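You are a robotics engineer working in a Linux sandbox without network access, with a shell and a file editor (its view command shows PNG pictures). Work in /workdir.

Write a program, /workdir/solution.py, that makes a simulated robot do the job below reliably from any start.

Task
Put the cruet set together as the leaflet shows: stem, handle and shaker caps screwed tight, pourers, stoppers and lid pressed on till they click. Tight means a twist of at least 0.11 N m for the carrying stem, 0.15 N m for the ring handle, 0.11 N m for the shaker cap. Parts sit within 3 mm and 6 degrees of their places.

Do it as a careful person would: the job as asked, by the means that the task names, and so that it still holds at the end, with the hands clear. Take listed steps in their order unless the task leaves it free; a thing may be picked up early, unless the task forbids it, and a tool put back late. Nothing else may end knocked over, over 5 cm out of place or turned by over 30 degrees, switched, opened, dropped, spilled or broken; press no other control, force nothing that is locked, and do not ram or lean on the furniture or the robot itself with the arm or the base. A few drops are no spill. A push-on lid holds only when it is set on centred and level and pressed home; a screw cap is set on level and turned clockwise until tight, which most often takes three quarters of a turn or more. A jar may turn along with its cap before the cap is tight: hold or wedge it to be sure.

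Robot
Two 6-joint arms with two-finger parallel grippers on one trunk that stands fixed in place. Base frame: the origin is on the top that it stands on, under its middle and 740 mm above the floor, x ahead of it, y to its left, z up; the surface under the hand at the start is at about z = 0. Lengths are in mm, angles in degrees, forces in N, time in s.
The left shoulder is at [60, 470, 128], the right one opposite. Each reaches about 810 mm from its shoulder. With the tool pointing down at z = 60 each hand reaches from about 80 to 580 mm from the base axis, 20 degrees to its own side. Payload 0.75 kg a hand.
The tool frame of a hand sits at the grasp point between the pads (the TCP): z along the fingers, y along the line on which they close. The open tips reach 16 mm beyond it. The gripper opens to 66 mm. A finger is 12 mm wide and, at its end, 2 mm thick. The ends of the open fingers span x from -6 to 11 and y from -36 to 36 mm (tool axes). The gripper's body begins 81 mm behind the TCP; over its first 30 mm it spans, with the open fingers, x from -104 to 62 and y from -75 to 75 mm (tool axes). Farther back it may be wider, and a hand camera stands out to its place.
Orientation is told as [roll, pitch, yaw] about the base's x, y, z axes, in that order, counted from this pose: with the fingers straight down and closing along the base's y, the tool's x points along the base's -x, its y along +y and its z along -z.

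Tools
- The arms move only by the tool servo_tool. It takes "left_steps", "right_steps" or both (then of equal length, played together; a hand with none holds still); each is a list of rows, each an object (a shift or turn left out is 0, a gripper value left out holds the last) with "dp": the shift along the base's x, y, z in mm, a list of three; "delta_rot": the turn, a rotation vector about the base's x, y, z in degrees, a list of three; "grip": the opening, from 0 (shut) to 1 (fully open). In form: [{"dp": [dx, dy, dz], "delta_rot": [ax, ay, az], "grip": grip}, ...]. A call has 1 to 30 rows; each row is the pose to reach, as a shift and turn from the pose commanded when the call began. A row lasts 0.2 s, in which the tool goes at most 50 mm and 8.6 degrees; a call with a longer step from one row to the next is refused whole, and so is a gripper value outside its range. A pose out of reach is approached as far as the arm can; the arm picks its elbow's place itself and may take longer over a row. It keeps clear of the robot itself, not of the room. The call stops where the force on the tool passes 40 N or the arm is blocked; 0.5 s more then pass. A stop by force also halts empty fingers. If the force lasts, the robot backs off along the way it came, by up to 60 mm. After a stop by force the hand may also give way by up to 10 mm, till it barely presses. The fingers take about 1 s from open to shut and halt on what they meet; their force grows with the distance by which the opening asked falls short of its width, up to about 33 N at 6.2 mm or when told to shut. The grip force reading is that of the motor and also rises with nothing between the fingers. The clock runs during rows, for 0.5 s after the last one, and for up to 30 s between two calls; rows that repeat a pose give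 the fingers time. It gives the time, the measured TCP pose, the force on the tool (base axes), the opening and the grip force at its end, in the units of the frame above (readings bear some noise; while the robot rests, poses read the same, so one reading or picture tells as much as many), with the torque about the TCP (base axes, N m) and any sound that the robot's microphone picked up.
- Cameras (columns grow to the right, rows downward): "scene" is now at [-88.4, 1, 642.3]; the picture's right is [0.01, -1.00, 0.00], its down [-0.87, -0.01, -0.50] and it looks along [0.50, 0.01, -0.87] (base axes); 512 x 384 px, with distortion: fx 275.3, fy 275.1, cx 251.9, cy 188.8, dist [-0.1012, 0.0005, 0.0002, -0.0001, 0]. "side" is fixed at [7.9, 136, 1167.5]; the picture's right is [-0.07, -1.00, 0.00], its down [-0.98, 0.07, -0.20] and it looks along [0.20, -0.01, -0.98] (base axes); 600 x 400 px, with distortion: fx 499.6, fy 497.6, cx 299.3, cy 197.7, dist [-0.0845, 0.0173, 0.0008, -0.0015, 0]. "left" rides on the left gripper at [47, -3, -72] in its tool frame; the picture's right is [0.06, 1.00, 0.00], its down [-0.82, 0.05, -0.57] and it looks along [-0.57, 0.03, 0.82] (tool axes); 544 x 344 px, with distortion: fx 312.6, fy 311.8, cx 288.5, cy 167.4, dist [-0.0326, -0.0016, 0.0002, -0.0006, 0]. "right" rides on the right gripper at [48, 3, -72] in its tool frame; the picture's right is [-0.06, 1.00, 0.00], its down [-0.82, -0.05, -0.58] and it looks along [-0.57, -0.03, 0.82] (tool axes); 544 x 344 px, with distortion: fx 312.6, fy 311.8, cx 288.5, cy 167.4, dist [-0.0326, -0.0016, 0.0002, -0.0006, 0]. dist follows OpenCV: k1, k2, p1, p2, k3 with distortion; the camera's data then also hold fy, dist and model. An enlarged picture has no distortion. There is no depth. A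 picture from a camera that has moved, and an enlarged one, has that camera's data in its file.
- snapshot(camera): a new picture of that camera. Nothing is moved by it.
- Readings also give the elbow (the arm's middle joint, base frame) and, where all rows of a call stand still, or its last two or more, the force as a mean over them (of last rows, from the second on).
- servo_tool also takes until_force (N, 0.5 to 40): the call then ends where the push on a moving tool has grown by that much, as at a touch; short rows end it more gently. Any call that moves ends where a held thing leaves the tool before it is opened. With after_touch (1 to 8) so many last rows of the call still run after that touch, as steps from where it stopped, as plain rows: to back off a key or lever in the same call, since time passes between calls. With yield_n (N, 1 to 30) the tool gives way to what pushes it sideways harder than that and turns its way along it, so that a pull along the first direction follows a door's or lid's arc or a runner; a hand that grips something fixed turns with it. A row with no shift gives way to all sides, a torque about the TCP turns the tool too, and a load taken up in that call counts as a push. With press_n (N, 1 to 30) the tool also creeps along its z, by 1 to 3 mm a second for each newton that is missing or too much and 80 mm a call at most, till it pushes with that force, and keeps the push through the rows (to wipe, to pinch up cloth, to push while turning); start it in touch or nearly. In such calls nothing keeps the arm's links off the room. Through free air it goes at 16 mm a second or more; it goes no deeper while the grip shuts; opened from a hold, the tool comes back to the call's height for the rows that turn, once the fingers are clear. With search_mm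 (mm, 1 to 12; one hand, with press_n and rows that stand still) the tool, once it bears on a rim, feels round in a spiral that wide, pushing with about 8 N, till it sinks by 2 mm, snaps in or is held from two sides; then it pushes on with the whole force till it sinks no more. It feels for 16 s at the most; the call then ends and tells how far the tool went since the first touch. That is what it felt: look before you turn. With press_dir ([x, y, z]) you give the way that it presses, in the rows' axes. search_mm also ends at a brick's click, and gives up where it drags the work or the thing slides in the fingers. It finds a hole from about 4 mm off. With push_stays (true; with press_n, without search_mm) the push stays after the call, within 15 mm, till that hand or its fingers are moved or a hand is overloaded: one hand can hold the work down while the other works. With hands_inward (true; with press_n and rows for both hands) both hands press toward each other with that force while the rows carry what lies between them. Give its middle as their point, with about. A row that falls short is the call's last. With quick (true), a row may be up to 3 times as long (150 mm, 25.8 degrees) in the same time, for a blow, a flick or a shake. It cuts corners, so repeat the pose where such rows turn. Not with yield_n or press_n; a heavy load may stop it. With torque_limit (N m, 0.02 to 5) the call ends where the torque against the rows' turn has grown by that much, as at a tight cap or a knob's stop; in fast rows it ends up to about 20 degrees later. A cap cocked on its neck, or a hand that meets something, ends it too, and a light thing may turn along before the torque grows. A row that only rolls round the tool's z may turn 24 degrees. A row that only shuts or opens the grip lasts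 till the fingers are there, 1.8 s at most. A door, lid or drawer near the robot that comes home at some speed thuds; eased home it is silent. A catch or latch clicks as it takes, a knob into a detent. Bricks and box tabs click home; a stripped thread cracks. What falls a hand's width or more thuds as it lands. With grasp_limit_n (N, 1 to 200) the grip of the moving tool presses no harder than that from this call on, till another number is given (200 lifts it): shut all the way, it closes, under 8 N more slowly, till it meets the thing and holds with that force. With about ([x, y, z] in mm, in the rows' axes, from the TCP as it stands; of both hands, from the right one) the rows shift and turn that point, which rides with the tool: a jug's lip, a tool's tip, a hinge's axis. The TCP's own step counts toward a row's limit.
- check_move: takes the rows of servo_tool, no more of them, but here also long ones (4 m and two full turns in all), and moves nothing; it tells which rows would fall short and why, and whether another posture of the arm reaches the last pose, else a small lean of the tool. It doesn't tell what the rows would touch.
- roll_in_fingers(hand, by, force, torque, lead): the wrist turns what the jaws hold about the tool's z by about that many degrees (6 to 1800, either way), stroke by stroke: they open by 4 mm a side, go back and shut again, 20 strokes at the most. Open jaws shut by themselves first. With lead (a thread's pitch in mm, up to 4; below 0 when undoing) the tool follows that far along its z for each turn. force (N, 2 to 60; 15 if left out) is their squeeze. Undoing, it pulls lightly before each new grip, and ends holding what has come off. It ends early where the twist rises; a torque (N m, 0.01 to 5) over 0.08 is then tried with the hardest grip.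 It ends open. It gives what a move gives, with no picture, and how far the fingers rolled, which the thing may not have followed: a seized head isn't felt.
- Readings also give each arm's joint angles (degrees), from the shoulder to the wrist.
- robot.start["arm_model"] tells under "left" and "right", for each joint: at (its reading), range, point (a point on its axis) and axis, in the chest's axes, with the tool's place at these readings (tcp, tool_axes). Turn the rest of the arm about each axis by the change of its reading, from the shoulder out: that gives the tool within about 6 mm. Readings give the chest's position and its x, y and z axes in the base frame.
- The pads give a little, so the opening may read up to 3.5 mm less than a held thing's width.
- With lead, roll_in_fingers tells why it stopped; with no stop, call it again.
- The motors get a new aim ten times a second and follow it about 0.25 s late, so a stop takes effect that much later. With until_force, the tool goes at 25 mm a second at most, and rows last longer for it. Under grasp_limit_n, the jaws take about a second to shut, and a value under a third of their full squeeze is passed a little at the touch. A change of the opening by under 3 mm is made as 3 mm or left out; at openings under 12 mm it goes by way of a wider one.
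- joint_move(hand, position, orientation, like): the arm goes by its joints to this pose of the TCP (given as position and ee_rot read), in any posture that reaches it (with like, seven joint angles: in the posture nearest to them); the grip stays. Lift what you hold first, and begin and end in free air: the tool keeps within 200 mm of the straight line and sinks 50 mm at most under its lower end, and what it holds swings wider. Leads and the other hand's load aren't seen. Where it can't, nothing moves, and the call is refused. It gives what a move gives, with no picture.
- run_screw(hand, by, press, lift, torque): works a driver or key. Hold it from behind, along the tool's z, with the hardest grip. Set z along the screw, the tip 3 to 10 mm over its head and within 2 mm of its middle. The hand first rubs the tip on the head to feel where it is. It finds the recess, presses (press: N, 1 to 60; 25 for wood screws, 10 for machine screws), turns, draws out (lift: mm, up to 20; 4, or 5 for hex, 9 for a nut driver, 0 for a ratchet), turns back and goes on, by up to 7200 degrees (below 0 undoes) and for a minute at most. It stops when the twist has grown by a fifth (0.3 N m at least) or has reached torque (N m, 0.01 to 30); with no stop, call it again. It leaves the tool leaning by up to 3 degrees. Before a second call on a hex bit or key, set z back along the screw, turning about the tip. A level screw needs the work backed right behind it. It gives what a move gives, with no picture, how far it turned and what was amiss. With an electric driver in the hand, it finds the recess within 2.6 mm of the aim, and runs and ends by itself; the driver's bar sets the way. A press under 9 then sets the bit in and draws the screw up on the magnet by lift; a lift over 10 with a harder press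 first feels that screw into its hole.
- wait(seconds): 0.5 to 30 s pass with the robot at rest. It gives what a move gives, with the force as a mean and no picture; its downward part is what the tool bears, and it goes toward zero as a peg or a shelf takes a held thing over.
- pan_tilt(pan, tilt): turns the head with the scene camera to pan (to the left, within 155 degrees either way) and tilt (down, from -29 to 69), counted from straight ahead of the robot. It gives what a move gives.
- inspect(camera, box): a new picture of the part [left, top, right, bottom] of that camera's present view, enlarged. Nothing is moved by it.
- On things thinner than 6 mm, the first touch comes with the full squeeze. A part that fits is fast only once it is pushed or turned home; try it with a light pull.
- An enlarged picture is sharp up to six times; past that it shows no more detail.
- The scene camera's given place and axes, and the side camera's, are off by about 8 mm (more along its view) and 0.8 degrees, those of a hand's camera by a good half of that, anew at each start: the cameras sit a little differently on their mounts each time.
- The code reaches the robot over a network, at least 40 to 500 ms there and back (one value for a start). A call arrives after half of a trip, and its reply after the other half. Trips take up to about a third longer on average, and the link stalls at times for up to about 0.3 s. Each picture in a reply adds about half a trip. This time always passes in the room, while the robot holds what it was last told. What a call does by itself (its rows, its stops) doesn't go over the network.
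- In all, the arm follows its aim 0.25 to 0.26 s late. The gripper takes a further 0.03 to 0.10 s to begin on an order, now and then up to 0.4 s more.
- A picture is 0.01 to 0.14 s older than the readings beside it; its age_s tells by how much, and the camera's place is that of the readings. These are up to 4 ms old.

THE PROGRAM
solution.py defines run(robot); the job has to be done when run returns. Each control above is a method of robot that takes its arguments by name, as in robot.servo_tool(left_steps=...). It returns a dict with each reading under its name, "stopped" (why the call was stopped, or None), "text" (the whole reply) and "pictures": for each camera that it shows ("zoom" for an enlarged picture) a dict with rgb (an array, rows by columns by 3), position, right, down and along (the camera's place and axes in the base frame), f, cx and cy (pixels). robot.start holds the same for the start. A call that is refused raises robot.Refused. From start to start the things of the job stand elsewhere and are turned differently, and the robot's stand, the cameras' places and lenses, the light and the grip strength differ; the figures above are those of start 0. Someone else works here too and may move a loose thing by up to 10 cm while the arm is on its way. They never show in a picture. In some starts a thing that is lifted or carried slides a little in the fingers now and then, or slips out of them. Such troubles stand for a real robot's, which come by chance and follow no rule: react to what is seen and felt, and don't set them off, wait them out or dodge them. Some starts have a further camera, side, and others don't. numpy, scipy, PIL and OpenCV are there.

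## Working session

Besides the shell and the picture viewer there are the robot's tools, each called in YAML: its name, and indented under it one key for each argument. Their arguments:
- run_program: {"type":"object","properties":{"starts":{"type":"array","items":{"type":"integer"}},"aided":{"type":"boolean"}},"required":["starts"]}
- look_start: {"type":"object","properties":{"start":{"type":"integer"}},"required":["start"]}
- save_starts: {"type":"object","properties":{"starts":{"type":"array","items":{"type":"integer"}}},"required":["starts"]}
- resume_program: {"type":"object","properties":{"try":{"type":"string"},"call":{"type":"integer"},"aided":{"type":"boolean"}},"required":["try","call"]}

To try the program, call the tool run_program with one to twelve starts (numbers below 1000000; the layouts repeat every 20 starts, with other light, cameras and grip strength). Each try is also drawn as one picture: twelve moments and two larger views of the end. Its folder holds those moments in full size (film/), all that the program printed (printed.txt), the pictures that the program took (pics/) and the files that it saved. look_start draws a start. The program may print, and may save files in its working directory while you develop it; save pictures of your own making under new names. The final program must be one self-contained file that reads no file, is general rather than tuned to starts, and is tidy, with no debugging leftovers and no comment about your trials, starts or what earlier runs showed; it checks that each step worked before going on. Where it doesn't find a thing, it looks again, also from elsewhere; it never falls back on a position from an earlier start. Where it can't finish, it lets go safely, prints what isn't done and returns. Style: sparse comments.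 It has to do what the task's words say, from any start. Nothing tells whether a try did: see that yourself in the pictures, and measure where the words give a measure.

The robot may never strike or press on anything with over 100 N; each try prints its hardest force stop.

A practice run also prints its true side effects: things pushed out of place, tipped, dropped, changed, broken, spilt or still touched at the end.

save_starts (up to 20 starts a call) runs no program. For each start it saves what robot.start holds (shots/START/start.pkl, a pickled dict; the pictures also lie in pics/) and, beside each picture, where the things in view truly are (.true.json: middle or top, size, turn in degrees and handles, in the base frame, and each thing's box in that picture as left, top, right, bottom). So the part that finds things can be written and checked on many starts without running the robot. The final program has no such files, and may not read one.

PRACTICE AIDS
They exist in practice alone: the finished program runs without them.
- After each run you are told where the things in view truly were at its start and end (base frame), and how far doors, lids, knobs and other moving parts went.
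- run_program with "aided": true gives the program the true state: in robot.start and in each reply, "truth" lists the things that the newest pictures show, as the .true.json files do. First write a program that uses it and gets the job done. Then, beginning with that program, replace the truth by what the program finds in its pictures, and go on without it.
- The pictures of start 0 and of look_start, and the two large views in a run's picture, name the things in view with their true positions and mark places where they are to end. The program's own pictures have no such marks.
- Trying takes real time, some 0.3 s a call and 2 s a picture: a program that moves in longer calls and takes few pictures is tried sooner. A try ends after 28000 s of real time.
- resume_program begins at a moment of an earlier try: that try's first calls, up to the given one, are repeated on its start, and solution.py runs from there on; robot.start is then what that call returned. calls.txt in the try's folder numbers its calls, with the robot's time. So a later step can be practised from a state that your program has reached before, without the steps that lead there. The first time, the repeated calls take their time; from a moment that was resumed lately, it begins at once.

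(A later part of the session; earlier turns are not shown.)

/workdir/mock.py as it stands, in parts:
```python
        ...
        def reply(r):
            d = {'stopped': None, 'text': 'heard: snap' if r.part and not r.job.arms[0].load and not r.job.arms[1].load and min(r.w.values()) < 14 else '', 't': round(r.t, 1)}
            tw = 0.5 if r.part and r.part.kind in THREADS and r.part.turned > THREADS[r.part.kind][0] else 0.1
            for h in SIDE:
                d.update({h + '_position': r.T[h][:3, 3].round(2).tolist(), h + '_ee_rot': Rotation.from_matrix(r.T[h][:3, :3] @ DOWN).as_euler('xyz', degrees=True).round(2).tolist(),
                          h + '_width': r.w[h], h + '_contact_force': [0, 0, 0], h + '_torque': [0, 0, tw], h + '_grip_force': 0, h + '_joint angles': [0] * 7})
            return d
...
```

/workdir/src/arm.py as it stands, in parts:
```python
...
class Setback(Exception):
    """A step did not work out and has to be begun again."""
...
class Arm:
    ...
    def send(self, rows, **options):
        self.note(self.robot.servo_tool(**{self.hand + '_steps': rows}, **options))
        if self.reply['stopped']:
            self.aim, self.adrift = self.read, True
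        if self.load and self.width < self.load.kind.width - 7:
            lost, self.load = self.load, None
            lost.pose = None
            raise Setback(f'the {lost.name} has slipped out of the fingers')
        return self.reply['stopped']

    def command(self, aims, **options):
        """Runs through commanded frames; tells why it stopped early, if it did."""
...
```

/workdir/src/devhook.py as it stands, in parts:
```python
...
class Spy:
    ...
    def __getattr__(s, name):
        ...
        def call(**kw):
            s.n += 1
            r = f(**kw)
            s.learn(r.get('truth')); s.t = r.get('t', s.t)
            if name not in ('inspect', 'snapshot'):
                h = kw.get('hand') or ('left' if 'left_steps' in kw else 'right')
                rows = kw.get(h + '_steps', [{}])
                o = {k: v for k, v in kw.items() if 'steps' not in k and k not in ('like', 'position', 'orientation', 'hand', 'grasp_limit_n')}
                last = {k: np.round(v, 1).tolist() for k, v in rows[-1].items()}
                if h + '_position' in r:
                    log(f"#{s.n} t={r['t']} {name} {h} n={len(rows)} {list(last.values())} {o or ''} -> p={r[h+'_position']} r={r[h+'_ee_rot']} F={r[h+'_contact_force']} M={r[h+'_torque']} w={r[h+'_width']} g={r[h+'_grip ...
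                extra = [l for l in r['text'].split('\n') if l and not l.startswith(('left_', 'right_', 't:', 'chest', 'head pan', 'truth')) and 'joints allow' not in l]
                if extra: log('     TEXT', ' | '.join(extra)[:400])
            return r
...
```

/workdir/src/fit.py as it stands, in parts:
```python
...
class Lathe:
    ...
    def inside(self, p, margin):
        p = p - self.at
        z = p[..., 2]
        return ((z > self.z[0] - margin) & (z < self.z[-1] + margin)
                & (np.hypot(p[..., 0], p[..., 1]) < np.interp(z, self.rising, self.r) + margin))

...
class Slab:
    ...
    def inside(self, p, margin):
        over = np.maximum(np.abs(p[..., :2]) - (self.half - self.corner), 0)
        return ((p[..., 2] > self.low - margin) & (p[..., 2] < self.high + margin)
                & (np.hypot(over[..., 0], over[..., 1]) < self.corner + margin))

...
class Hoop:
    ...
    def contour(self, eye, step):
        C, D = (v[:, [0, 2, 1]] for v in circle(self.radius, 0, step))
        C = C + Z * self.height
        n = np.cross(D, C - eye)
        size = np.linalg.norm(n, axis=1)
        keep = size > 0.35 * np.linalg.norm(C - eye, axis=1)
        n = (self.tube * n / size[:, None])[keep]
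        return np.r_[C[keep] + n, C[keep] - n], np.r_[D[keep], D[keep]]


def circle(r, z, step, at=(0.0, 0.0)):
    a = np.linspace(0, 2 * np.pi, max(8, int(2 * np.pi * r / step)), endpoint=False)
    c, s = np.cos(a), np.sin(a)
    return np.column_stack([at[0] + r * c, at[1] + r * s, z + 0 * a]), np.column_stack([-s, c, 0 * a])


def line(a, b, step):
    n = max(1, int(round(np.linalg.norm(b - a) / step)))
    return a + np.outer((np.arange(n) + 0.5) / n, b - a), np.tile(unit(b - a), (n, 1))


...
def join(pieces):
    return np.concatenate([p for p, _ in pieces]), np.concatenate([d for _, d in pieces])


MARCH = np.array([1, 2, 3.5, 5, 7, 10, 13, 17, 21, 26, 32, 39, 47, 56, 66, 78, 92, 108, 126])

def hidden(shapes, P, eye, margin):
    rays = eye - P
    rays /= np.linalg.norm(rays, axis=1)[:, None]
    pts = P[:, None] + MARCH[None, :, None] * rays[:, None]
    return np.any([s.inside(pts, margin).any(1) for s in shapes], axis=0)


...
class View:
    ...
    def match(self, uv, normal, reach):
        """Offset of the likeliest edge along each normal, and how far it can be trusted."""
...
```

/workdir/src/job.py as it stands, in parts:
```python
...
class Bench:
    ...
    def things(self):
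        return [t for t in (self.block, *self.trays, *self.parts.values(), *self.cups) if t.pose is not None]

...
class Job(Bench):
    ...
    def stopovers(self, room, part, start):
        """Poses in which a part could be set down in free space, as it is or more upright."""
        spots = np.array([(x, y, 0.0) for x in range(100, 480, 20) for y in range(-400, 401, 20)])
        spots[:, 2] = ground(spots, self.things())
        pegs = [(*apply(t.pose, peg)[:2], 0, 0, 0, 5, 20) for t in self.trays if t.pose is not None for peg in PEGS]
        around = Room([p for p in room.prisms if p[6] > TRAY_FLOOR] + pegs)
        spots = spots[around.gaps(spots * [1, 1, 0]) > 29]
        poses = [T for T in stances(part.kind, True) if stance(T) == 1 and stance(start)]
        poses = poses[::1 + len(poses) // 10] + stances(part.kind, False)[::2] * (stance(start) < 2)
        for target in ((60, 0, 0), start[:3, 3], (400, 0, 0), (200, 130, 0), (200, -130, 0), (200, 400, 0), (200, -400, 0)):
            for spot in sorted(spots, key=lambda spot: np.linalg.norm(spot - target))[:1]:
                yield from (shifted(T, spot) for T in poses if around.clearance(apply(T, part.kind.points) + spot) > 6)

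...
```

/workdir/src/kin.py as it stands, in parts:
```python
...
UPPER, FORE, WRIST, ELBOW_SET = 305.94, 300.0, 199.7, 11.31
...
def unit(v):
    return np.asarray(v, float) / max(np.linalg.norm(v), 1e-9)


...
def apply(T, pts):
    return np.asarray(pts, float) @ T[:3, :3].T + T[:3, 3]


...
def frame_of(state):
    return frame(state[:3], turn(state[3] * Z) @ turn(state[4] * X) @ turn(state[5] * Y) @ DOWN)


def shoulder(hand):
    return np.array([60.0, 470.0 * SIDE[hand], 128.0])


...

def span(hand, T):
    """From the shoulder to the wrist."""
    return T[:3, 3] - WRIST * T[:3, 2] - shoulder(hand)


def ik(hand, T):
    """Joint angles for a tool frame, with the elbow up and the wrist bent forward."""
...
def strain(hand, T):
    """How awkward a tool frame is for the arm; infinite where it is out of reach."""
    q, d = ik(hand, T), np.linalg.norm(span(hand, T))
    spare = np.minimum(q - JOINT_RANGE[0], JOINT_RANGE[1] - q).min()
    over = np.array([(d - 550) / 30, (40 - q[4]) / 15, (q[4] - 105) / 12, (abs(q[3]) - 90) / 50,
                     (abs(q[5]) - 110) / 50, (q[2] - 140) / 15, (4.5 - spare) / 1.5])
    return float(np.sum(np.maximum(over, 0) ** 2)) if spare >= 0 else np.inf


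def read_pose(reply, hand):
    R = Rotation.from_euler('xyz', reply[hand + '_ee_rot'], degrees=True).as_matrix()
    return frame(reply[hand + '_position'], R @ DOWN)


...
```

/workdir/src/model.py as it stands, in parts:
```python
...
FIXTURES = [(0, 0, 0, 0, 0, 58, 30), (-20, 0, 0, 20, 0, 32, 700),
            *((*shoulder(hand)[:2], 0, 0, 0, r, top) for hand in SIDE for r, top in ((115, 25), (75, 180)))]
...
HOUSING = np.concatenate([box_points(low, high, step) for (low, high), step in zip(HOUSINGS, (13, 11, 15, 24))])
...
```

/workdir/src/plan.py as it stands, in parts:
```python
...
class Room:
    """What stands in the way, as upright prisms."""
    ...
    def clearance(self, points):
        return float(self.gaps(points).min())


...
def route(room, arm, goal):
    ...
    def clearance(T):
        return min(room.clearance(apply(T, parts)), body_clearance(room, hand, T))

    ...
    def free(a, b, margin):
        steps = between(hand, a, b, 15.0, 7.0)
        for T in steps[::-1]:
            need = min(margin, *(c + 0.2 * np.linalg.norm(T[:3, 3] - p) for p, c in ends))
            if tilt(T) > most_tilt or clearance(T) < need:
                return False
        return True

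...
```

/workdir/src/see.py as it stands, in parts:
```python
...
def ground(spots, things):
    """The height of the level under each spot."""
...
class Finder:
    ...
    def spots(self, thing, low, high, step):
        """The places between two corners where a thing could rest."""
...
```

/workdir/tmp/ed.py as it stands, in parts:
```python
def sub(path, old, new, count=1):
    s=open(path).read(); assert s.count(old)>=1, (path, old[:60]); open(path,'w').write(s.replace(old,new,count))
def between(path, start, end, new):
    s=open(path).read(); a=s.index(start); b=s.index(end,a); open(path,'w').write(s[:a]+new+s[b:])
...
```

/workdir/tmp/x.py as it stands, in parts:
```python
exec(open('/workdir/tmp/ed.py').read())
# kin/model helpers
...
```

View /workdir/tmp/a.png

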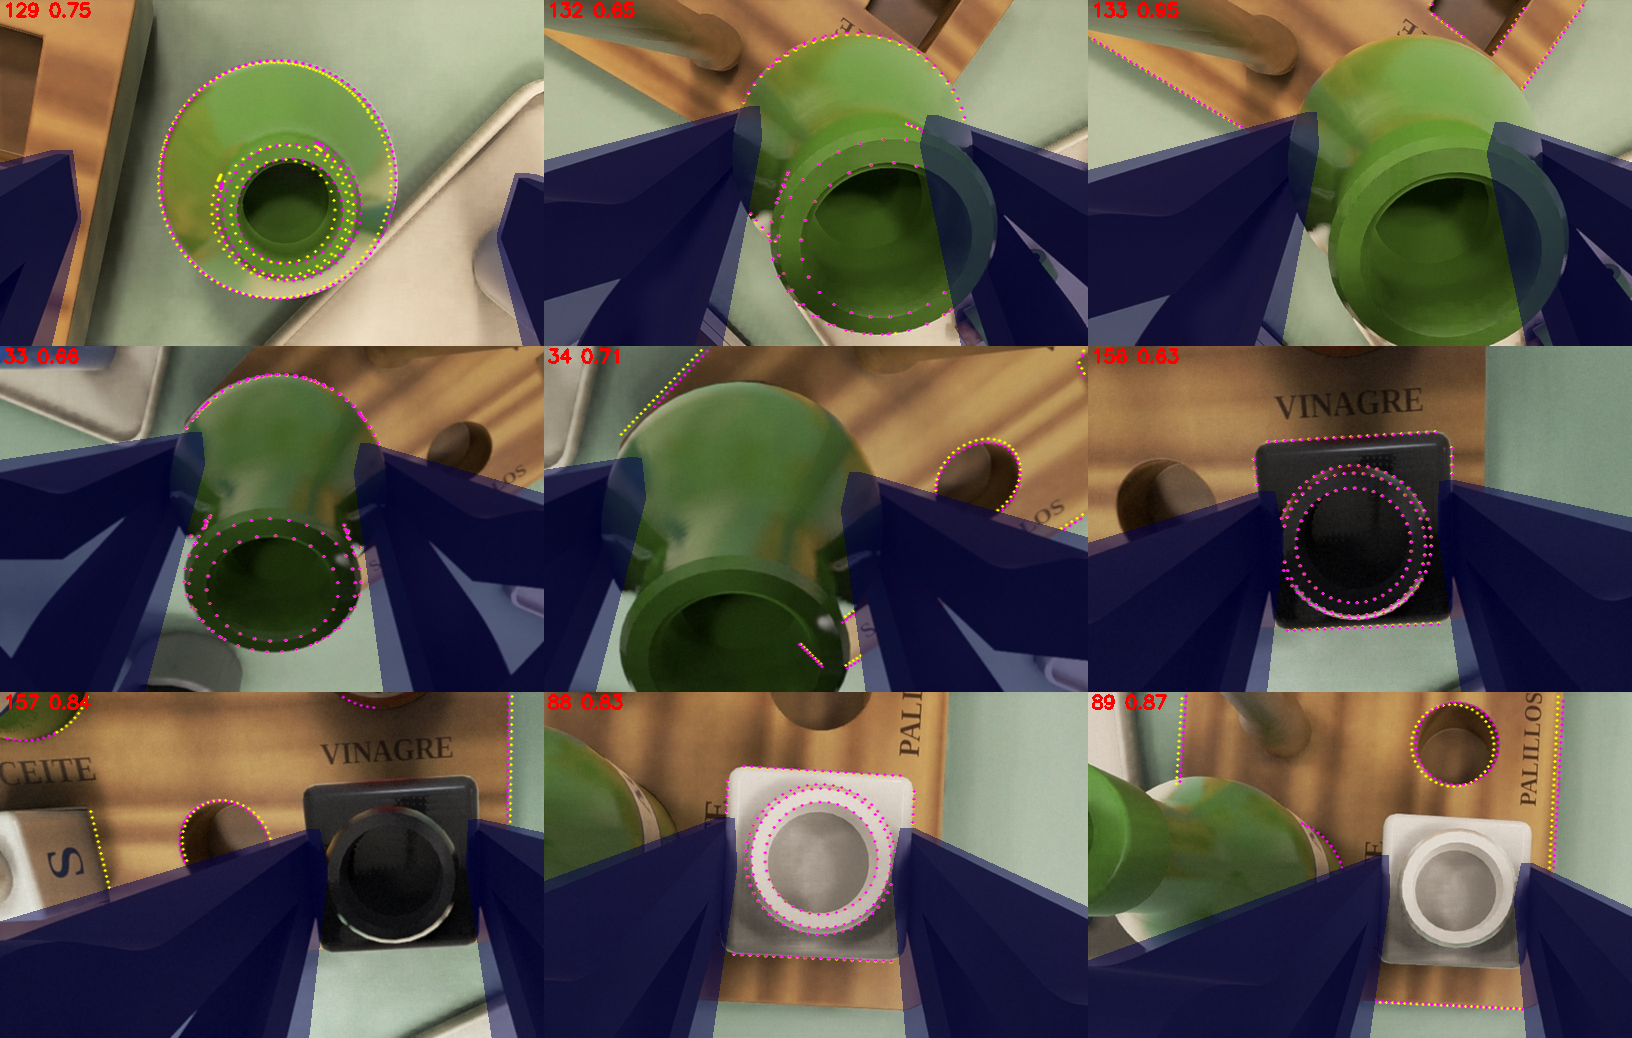

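```bash
cd /workdir && sed -n "/CHECKPOINT salt_shaker/,/CHECKPOINT pepper_shaker/p" runs/026_start236/trace.txt | grep -v 'settle\|survey\|TEXT stops' | sed -n '12,52p' | cut -c1-200; python3 showfit.py 026_start235 tmp/a.png 3 1 131 132 134 135 026_start236:81 82 83 86 90
```

```text
   seek salt shaker 0.65 (array([240.1, 242.6,   3.9]), array([-0., -0.,  1.])) <salt shaker 235,243 z4-66 y-94 t0 err [ 5.1 -0.5 -0.1]>
SURVEY call 497 t 888.8 cpu 3.8 unknown [] off [('salt shaker', '<salt shaker 235,243 z4-66 y-94 t0 err [ 5.1 -0.5 -0.1]>')]
CHOOSE salt shaker left 10.7 10.7 30 [235.2 242.7  58.3  -2.4   0.  -30. ]  False
#498 t=900.0 servo_tool left n=19 [[-8.1, -303.5, -144.6], [3.3, -31.6, -23.5]]  -> p=[237.4, 240.9, 104.8] r=[0.7, -31.6, -3.3] F=[-0.4, -1.2, 3.6] M=[0.1, 0.1, 0.04] w=63.5 g=0.1 
   fit 78 SHAKER call 499 share 0.64 n 363 moved [-0.7 -1.4 -0.7  0.1 -0.1 -1.6] at [239.4 241.1   3.1]
   found [-0.8 -1.5 -0.7  0.   0.  -1.6] <salt shaker 235,243 z4-66 y-94 t0 err [ 4.3 -2.  -0.9]>
#500 t=901.7 servo_tool left n=1 [0.6]  -> p=[237.8, 241.1, 104.8] r=[0.5, -31.8, -2.9] F=[-0.3, -1.4, 3.2] M=[0.03, 0.09, -0.01] w=42.6 g=0.1 
#501 t=903.0 servo_tool left n=3 [[1.0, -0.3, -12.9], [0.0, 0.0, -1.3]]  -> p=[237.8, 239.3, 91.2] r=[0.5, -31.8, -4.5] F=[-1.3, -1.6, 4.1] M=[0.14, 0.06, 0.05] w=42.6 g=0.1 
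#502 t=904.6 servo_tool left n=4 [[-1.1, 1.0, -24.6], [0.3, 0.1, -0.2]]  -> p=[236.1, 242.8, 66.4] r=[0.8, -31.5, -4.8] F=[-0.6, -1.5, 4.7] M=[0.14, 0.06, 0.08] w=42.6 g=0.1 
#503 t=906.0 servo_tool left n=3 [[-0.5, -1.8, -5.2], [0.0, -0.1, -0.3]]  -> p=[237.8, 241.4, 59.8] r=[0.9, -31.8, -4.6] F=[0.5, 0.3, 3.5] M=[0.1, 0.06, 0.03] w=42.6 g=0.1 
#504 t=907.6 servo_tool left n=3 [0.0]  -> p=[237.4, 241.5, 59.4] r=[1.2, -31.7, -4.9] F=[-0.1, 0.2, 2.4] M=[0.07, -0.1, -0.1] w=33.1 g=31.7 
   fit 79 SHAKER call 505 share 0.76 n 262 moved [ 0.1  0.   0.3 -0.   0.3 -0. ] at [239.4 241.7   3.6]
#506 t=910.5 servo_tool left n=8 [[1.2, -3.1, 36.1], [-0.8, -0.3, 0.0]]  -> p=[235.9, 242.5, 88.2] r=[1.4, -31.5, -5.2] F=[-0.6, -0.2, -5.9] M=[-0.13, -0.04, -0.03] w=33.1 g=31.8 
   fit 80 SHAKER call 507 share 0.73 n 256 moved [ 0.6 -0.1 -0.1 -0.  -0.3  0.1] at [238.1 241.6  31.9]
#508 t=917.2 servo_tool left n=25 [[-49.1, -326.1, 29.5], [-0.4, 0.1, -5.3]]  -> p=[190.9, -87.5, 117.1] r=[0.2, -31.8, -9.6] F=[0.7, 0.8, 2.8] M=[-0.05, 0.12, -0.07] w=33.1 g=31.9 
   fit 81 SHAKER call 509 share 0.80 n 259 moved [-0.7  0.1  0.2 -0.   0.2  0.1] at [195.1 -90.6  60.8]
   vantage 73 73 [0. 0. 0.]
   fit 82 BLOCK call 510 share 0.49 n 109 moved [ 8.7 -0.1  8.1 -0.2 -0.7 -0.5] at [276.2 -68.2   8.1]
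#511 t=921.0 servo_tool left n=3 [[13.2, 3.4, -3.9], [0.5, -0.3, -0.7]]  -> p=[197.6, -85.5, 110.2] r=[1.2, -31.6, -10.8] F=[-0.4, -2.5, 0.7] M=[-0.04, 0.04, 0.11] w=33.1 g=31.6 
#512 t=922.2 servo_tool left n=2 [[2.0, 0.1, -7.1], [-0.0, -0.4, 0.3]]  -> p=[199.4, -86.1, 106.2] r=[1.3, -32.2, -11.4] F=[-0.4, -1.9, 3.6] M=[0.16, 0.09, 0.01] w=33.1 g=31.5 
#513 t=923.4 servo_tool left n=2 [[0.2, 0.3, -4.7], [0.0, 0.1, 0.2]]  -> p=[199.3, -84.6, 100.0] r=[1.5, -32.1, -11.3] F=[0.9, -2.5, 1.9] M=[0.13, 0.13, -0.01] w=33.1 g=31.6 
#514 t=924.6 servo_tool left n=2 [[0.0, -2.4, 4.8], [-0.5, 0.1, -0.2]]  -> p=[200.0, -85.0, 101.5] r=[1.5, -32.2, -11.0] F=[-1.5, 15.3, -2.0] M=[-0.13, 0.02, 0.03] w=33.1 g=32.1 
   above [ 0.1  0.6 25. ]
#515 t=926.1 servo_tool left n=4 [[0.4, 1.8, -10.0], [0.4, -0.1, 0.2]]  -> p=[200.5, -86.0, 96.8] r=[0.8, -32.2, -10.6] F=[0.6, -3.8, 3.7] M=[0.12, 0.09, 0.02] w=33.1 g=31.5 
#516 t=927.3 servo_tool left n=2 [[-2.4, -0.7, -2.5], [0.3, -0.0, -0.7]]  -> p=[200.9, -85.7, 92.7] r=[1.3, -32.2, -11.1] F=[-0.6, -7.1, 4.0] M=[0.2, 0.19, 0.19] w=33.1 g=31.7 
#517 t=928.5 servo_tool left n=2 [[-2.4, -0.6, -2.7], [-0.3, 0.2, 0.2]]  -> p=[200.8, -85.8, 92.8] r=[1.4, -32.3, -11.3] F=[0.2, -6.1, 6.3] M=[0.29, 0.23, 0.05] w=33.1 g=31.8 
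#518 t=930.7 servo_tool left n=7 [[0.4, -0.5, -16.3], [0.0, -0.1, -0.1]]  -> p=[201.2, -87.2, 92.4] r=[0.3, -33.6, -10.7] F=[-1.6, -2.5, 16.4] M=[0.74, -0.02, 0.2] w=33.1 g=32.1 
   peck -24.0 [ 2.5 -2.4 16. ] mouth 22.0
#519 t=933.7 servo_tool left n=11 [[4.0, 0.4, 52.4], [-1.6, 0.1, 0.4]]  -> p=[202.1, -84.2, 106.5] r=[1.7, -32.2, -11.1] F=[0.4, -0.1, -6.2] M=[-0.12, -0.09, 0.02] w=33.1 g=31.9 
   fit 83 SHAKER call 520 share 0.77 n 260 moved [-0.7  0.5  0.1  0.7  0.9 -0.1] at [206.5 -85.8  50.4]
#521 t=935.4 servo_tool left n=2 [[-4.2, 0.5, -7.7], [-0.3, -1.0, -0.1]]  -> p=[203.1, -83.7, 104.4] r=[0.8, -32.7, -10.3] F=[1.8, -16.8, -0.8] M=[0.14, 0.09, 0.01] w=33.1 g=32.2 
#522 t=936.5 servo_tool left n=2 [[-2.8, -1.4, -15.0], [1.1, -0.3, -0.4]]  -> p=[199.3, -84.9, 103.0] r=[0.6, -33.4, -10.5] F=[1.5, 1.9, 1.3] M=[-0.07, 0.12, -0.1] w=33.1 g=31.5 
   above [-0.3  0.5 26.6]
#523 t=938.1 servo_tool left n=4 [[4.5, 0.9, -6.5], [-0.0, -0.0, 0.4]]  -> p=[199.5, -86.2, 97.6] r=[0.5, -33.4, -10.7] F=[-0.2, 4.8, 0.1] M=[-0.01, 0.1, -0.16] w=33.1 g=32.4 
#524 t=939.3 servo_tool left n=2 [[-0.6, -0.1, -2.9], [-0.0, 0.2, 0.0]]  -> p=[199.7, -86.3, 95.8] r=[0.4, -33.5, -10.4] F=[0.1, -3.1, 3.2] M=[0.14, 0.09, -0.01] w=33.1 g=31.9 
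#525 t=940.5 servo_tool left n=2 [[0.0, -0.1, -2.5], [0.2, -0.0, -0.2]]  -> p=[199.4, -85.7, 92.7] r=[0.5, -33.5, -10.5] F=[-0.2, -3.6, 3.1] M=[0.17, 0.16, 0.05] w=33.1 g=31.6 
#526 t=942.7 servo_tool left n=7 [[0.6, -0.6, -16.1], [-0.1, -0.2, 0.1]]  -> p=[199.9, -87.9, 92.4] r=[-0.2, -34.8, -10.5] F=[-2.0, -3.2, 14.9] M=[0.68, 0.05, 0.18] w=33.1 g=31.9 
   peck -24.0 [ 1.5 -3.1 16.1] mouth 22.0
#527 t=945.7 servo_tool left n=11 [[-0.4, -0.6, 52.3], [-1.6, 0.1, -0.0]]  -> p=[200.0, -85.5, 109.4] r=[0.9, -33.5, -10.9] F=[-0.4, 0.1, -5.9] M=[-0.14, -0.1, 0.02] w=33.1 g=31.7 
   fit 84 SHAKER call 528 share 0.78 n 261 moved [ 0.   0.  -0.   0.   0.   0.1] at [205.3 -87.6  53.3]
#529 t=947.4 servo_tool left n=2 [[0.3, 1.3, -12.1], [0.7, 0.1, 0.2]]  -> p=[199.2, -86.5, 109.5] r=[0.3, -33.3, -10.5] F=[-0.2, -6.8, 0.3] M=[0.11, -0.05, -0.04] w=33.1 g=31.5 
```

View /workdir/tmp/a.png

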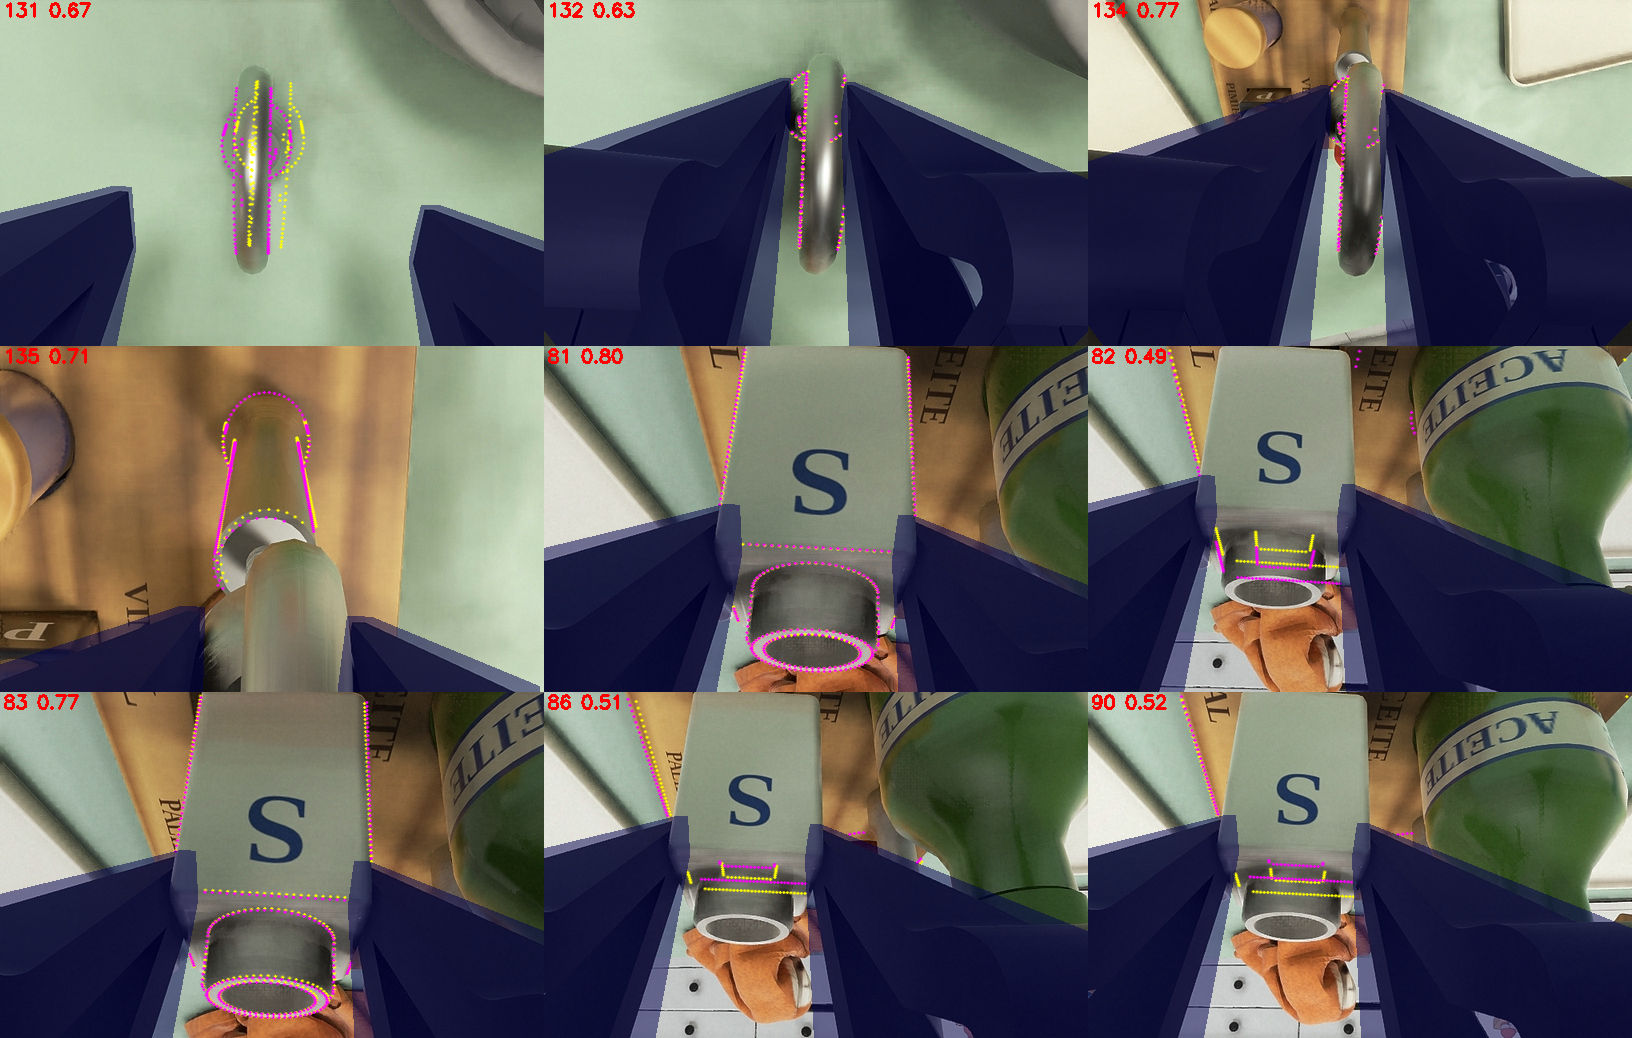

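```bash
cd /workdir && cat > tmp/c.py <<'E'
import re, numpy as np, cv2, glob
eps=[]
for run in sorted(glob.glob('/workdir/runs/02[46]_start*')):
    sb=0;k=0;cur=[]
    for l in open(run+'/trace.txt'):
        if l.startswith('CHECKPOINT'): sb=0;k=0;cur=[];name=l.split()[1]
        elif l.startswith('CHOOSE'): cur=[];k=0
        elif l.startswith('SETBACK'): sb+=1;k=0
        elif l.startswith('   above'): ab=np.array(re.search(r'\[(.*?)\]',l)[1].split(),float)
        elif l.startswith('   peck'):
            o=np.array(re.search(r'\[(.*?)\]',l)[1].split(),float); depth=float(l.split()[-1]); a=np.radians(137.5*k+50*sb)
            n=np.array([np.cos(a),np.sin(a)])*(0.55+0.05*sb)*max(k-1,0)**0.47; k+=1
            cur.append((*(n+ab[:2]),*(n+o[:2]),o[2]-depth))
        elif l.startswith('   seated') and len(cur)>6: eps.append((run[-3:]+' '+name,np.array(cur)))
print(len(eps))
tiles=[]
for name,c in eps[:20]:
    im=np.full((330,330,3),255,np.uint8); P=lambda x,y:(int(165+45*x),int(165-45*y))
    for r in (1,2,3): cv2.circle(im,P(0,0),45*r,(225,225,225),1)
    for i,(ax,ay,x,y,h) in enumerate(c):
        last=i==len(c)-1
        cv2.line(im,P(ax,ay),P(x,y),(0,160,0) if last else (190,190,190),2 if last else 1)
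        t=np.clip((h-np.median(c[:-1,4]))/1.5,-1,1)
        cv2.circle(im,P(x,y),6 if last else 4,(0,160,0) if last else (int(128-127*t),60,int(128+127*t)),-1)
        if not last: cv2.putText(im,'%.1f'%h,(P(x,y)[0]+3,P(x,y)[1]-3),0,0.36,(0,0,0),1)
    cv2.putText(im,name,(3,14),0,0.5,(0,0,0),1); im[-1]=0; im[:,-1]=0; tiles.append(im)
while len(tiles)%5: tiles.append(tiles[0]*0)
cv2.imwrite('/workdir/tmp/a.png',np.vstack([np.hstack(tiles[i:i+5]) for i in range(0,len(tiles),5)]))
E
python3 - < tmp/c.py
```

```text
19
```

View /workdir/tmp/a.png

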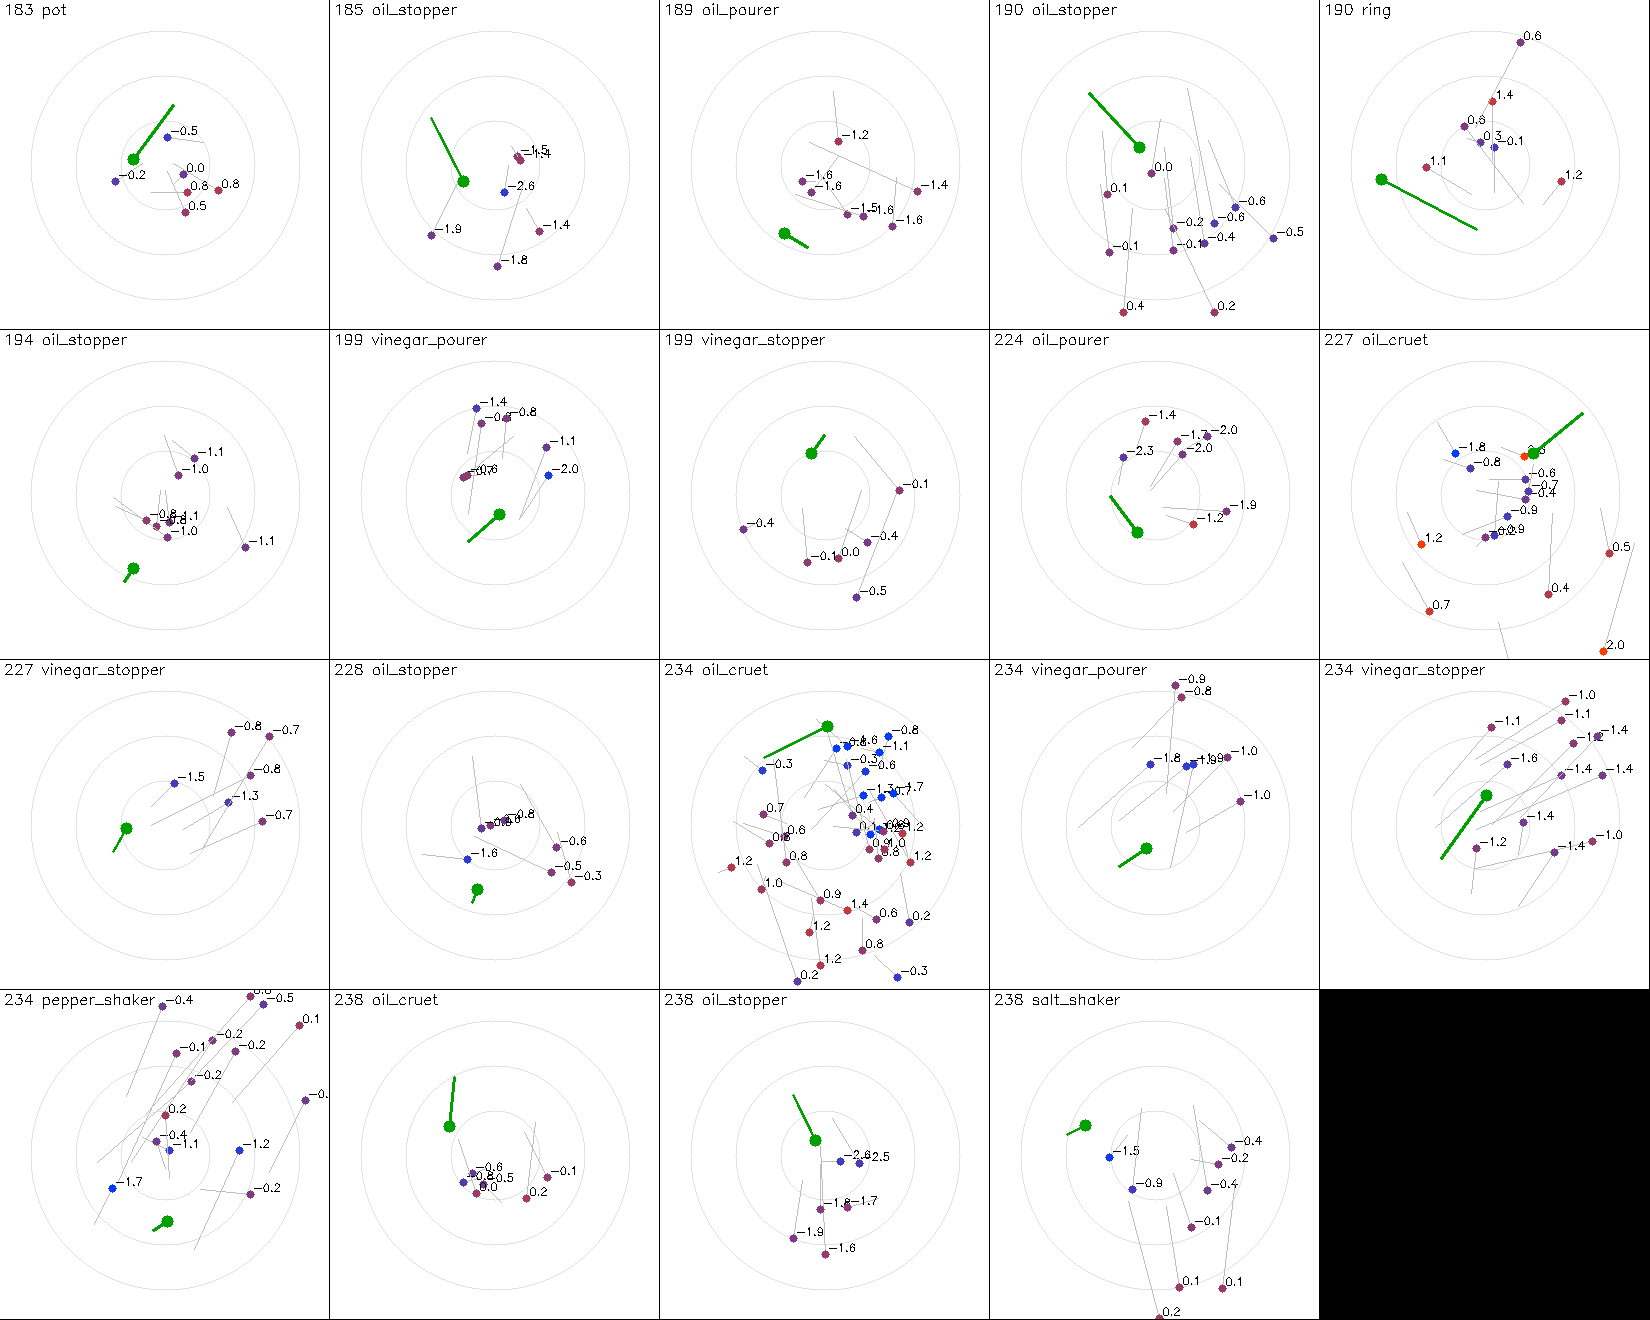

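```bash
cd /workdir && cp -r src tmp/src_ctx7 && cat > tmp/e.py <<'E'
exec(open('/workdir/tmp/ed.py').read())
# occlusion by far things
sub(F,"""    pts = P[:, None] + MARCH[None, :, None] * rays[:, None]
    return np.any([s.inside(pts, margin).any(1) for s in shapes], axis=0)
""","""    lead = np.maximum(-(P * rays).sum(1, keepdims=True) - 25, 0)
    steps = np.c_[MARCH + 0 * lead, MARCH + lead] if lead.max(initial=0) > 15 else MARCH[None]
    pts = P[:, None] + steps[..., None] * rays[:, None]
    return np.any([s.inside(pts, margin).any(1) for s in shapes], axis=0)
""")
sub(F,"""def hidden(shapes, P, eye, margin):
""",'''def hidden(shapes, P, eye, margin):
    """Which points the shapes hide; each ray is probed near its point and where it passes the shapes."""
''')
between(F,"        n = np.cross(D, C - eye)\n","\n\ndef circle","""        rays = (C - eye) / np.linalg.norm(C - eye, axis=1)[:, None]
        n = np.cross(D, rays)
        slant = np.linalg.norm(n, axis=1)
        keep = slant > 0.35
        out = [(C[keep] + s * self.tube * n[keep] / slant[keep, None], D[keep]) for s in (-1, 1)]
        for i in np.flatnonzero(~keep & (slant <= np.roll(slant, 1)) & (slant < np.roll(slant, -1))):
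            side = unit(np.cross(rays[i], Y))
            P, along = (v @ [side, np.cross(rays[i], side), rays[i]] for v in circle(self.tube, 0, step / 2))
            out.append((C[i] + P, along))
        return join(out)
""")
# shortfalls
sub(A,"""        if self.reply['stopped']:
            self.aim, self.adrift = self.read, True
""","""        short = 'out of reach' in self.reply['text']
        if self.reply['stopped'] or short:
            self.aim, self.adrift = self.read, True
""")
sub(A,"""            raise Setback(f'the {lost.name} has slipped out of the fingers')
""","""            raise Setback(f'the {lost.name} has slipped out of the fingers')
        if short:
            raise Setback(f'the {self.hand} arm has fallen short')
""")
# paths keep off the shoulder's axis
sub(P,"""        steps = between(hand, a, b, 15.0, 7.0)
        for T in steps[::-1]:
""","""        if min(outreach(q) for q in np.linspace(a, b, 7)[1:]) < min(90, outreach(first), outreach(last)) - 5:
            return False
        for T in between(hand, a, b, 15.0, 7.0)[::-1]:
""")
sub(K,'''def span(hand, T):''','''def outreach(q):
    """How far the wrist is ahead of the shoulder's upright axis, near which the arm cannot be steered."""
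    return UPPER * np.sin(np.radians(q[1] + ELBOW_SET)) + FORE * np.sin(np.radians(q[1] + q[2]))


def span(hand, T):''')
sub(K,"(q[2] - 140) / 15, (4.5 - spare) / 1.5])","(q[2] - 140) / 15, (4.5 - spare) / 1.5, (130 - outreach(q)) / 20])")
sub(J,"""        spots[:, 2] = ground(spots, self.things())
        pegs""","""        spots = spots[np.hypot(spots[:, 0] - 60, np.abs(spots[:, 1]) - 470) > 240]
        spots[:, 2] = ground(spots, self.things())
        pegs""")
sub(J,"(200, 400, 0), (200, -400, 0)):","(300, 400, 0), (300, -400, 0)):")
E
python3 - < tmp/e.py; cat tmp/ed.py; sed -n '/^class Hoop/,/^def circle/p' src/fit.py; cat > tmp/c.py <<'E'
from svy import *
np.set_printoptions(precision=1,suppress=True,linewidth=200)
for st in ([201.5,398.6,25.7,60,9,-12],[187.8,399.9,25.1,61.2,9,-19.6],[189.4,402.8,25.2,61.1,9,-4.2]):
    T=frame_of(st); q=ik('left',T); print(q,outreach(q),np.linalg.norm(span('left',T)[:2]),strain('left',T),Room(FIXTURES).clearance(apply(T,HOUSING)))
# least outreach and largest elbow bend reached without complaint
import glob
rows=[]
for f in glob.glob('/workdir/runs/02[46]_start*/trace.txt'):
    if '233' in f or '234' in f: continue
    for l in open(f):
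        m=re.match(r'#(\d+) t=\S+ \w+ (left|right) .*-> p=(\[.*?\]) r=(\[.*?\])',l)
        if m and int(m[1])%3==0:
            h=m[2]; T=read_pose({h+'_position':eval(m[3]),h+'_ee_rot':eval(m[4])},h); q=ik(h,T); rows.append((outreach(q),*q,T[2,3],np.hypot(*(T[:3,3]-shoulder(h))[:2])))
r=np.array(rows); print(r[np.argsort(r[:,0])[[0,5,20,50]]]); print(r[np.argsort(-r[:,3])[[0,5,20,50]]]); print(r[np.argsort(r[:,8])[[0,5,20,50]]])
E
python3 - < tmp/c.py
```

```text
def sub(path, old, new, count=1):
    s=open(path).read(); assert s.count(old)>=1, (path, old[:60]); open(path,'w').write(s.replace(old,new,count))
def between(path, start, end, new):
    s=open(path).read(); a=s.index(start); b=s.index(end,a); open(path,'w').write(s[:a]+new+s[b:])
J,A,M,P,S,F,K=[f'/workdir/src/{n}.py' for n in 'job arm model plan see fit kin'.split()]
class Hoop:
    """Torus that stands in the x-z plane."""

    def __init__(self, radius, tube, height):
        self.radius, self.tube, self.height = radius, tube, height

    def inside(self, p, margin):
        return np.hypot(np.hypot(p[..., 0], p[..., 2] - self.height) - self.radius, p[..., 1]) < self.tube + margin

    def contour(self, eye, step):
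        C, D = (v[:, [0, 2, 1]] for v in circle(self.radius, 0, step))
        C = C + Z * self.height
        rays = (C - eye) / np.linalg.norm(C - eye, axis=1)[:, None]
        n = np.cross(D, rays)
        slant = np.linalg.norm(n, axis=1)
        keep = slant > 0.35
        out = [(C[keep] + s * self.tube * n[keep] / slant[keep, None], D[keep]) for s in (-1, 1)]
        for i in np.flatnonzero(~keep & (slant <= np.roll(slant, 1)) & (slant < np.roll(slant, -1))):
            side = unit(np.cross(rays[i], Y))
            P, along = (v @ [side, np.cross(rays[i], side), rays[i]] for v in circle(self.tube, 0, step / 2))
            out.append((C[i] + P, along))
        return join(out)


def circle(r, z, step, at=(0.0, 0.0)):
[ 39.8 -14.7 150.4 -12.5  55.8 106.9] 191.59444304090158 191.5944430409015 0.47852591636479325 21.62639149113589
[ 49.7 -13.8 151.8 -17.8  58.8 120.8] 187.51404107175892 187.51404107175892 0.6626668975502812 9.92102736456988
[ 32.4 -18.3 152.7  -4.4  55.   96.1] 177.25445230485184 177.25445230485187 0.7124322635056767 9.345633199326116
[[  11.6 -157.9  -52.4   97.4 -130.1  115.9  132.4  590.8  190.5]
 [ 171.6   15.4  -14.2  155.6   54.8   33.8 -151.5   29.6  242.8]
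 [ 195.9   67.1  -29.3  104.9   -1.7   63.9   24.2  342.   325.7]
 [ 199.6  -20.4  -30.3  116.    -0.1   94.1   -0.6  240.   200.3]]
[[ 171.6   15.4  -14.2  155.6   54.8   33.8 -151.5   29.6  242.8]
 [ 177.    35.9  -23.7  149.7   16.2   47.1  -73.6   56.7  208.4]
 [ 204.3   52.6  -18.5  144.5   -2.    54.3  117.9   55.4  203.1]
 [ 246.6   41.5    2.6  142.2  139.4   49.5   23.2  140.4  427.2]]
[[  75.5 -141.   -31.    67.6  139.7  113.3   37.9  676.7  145.3]
 [ 193.1   54.4  -20.4  146.8   20.2   67.6 -132.2   67.6  164.4]
 [ 219.8   29.5  -14.7  142.2    9.7   65.6   26.5   58.5  179.1]
 [ 200.1  -19.4  -30.2  115.4   -2.1   95.5    1.4  243.   197.6]]
```

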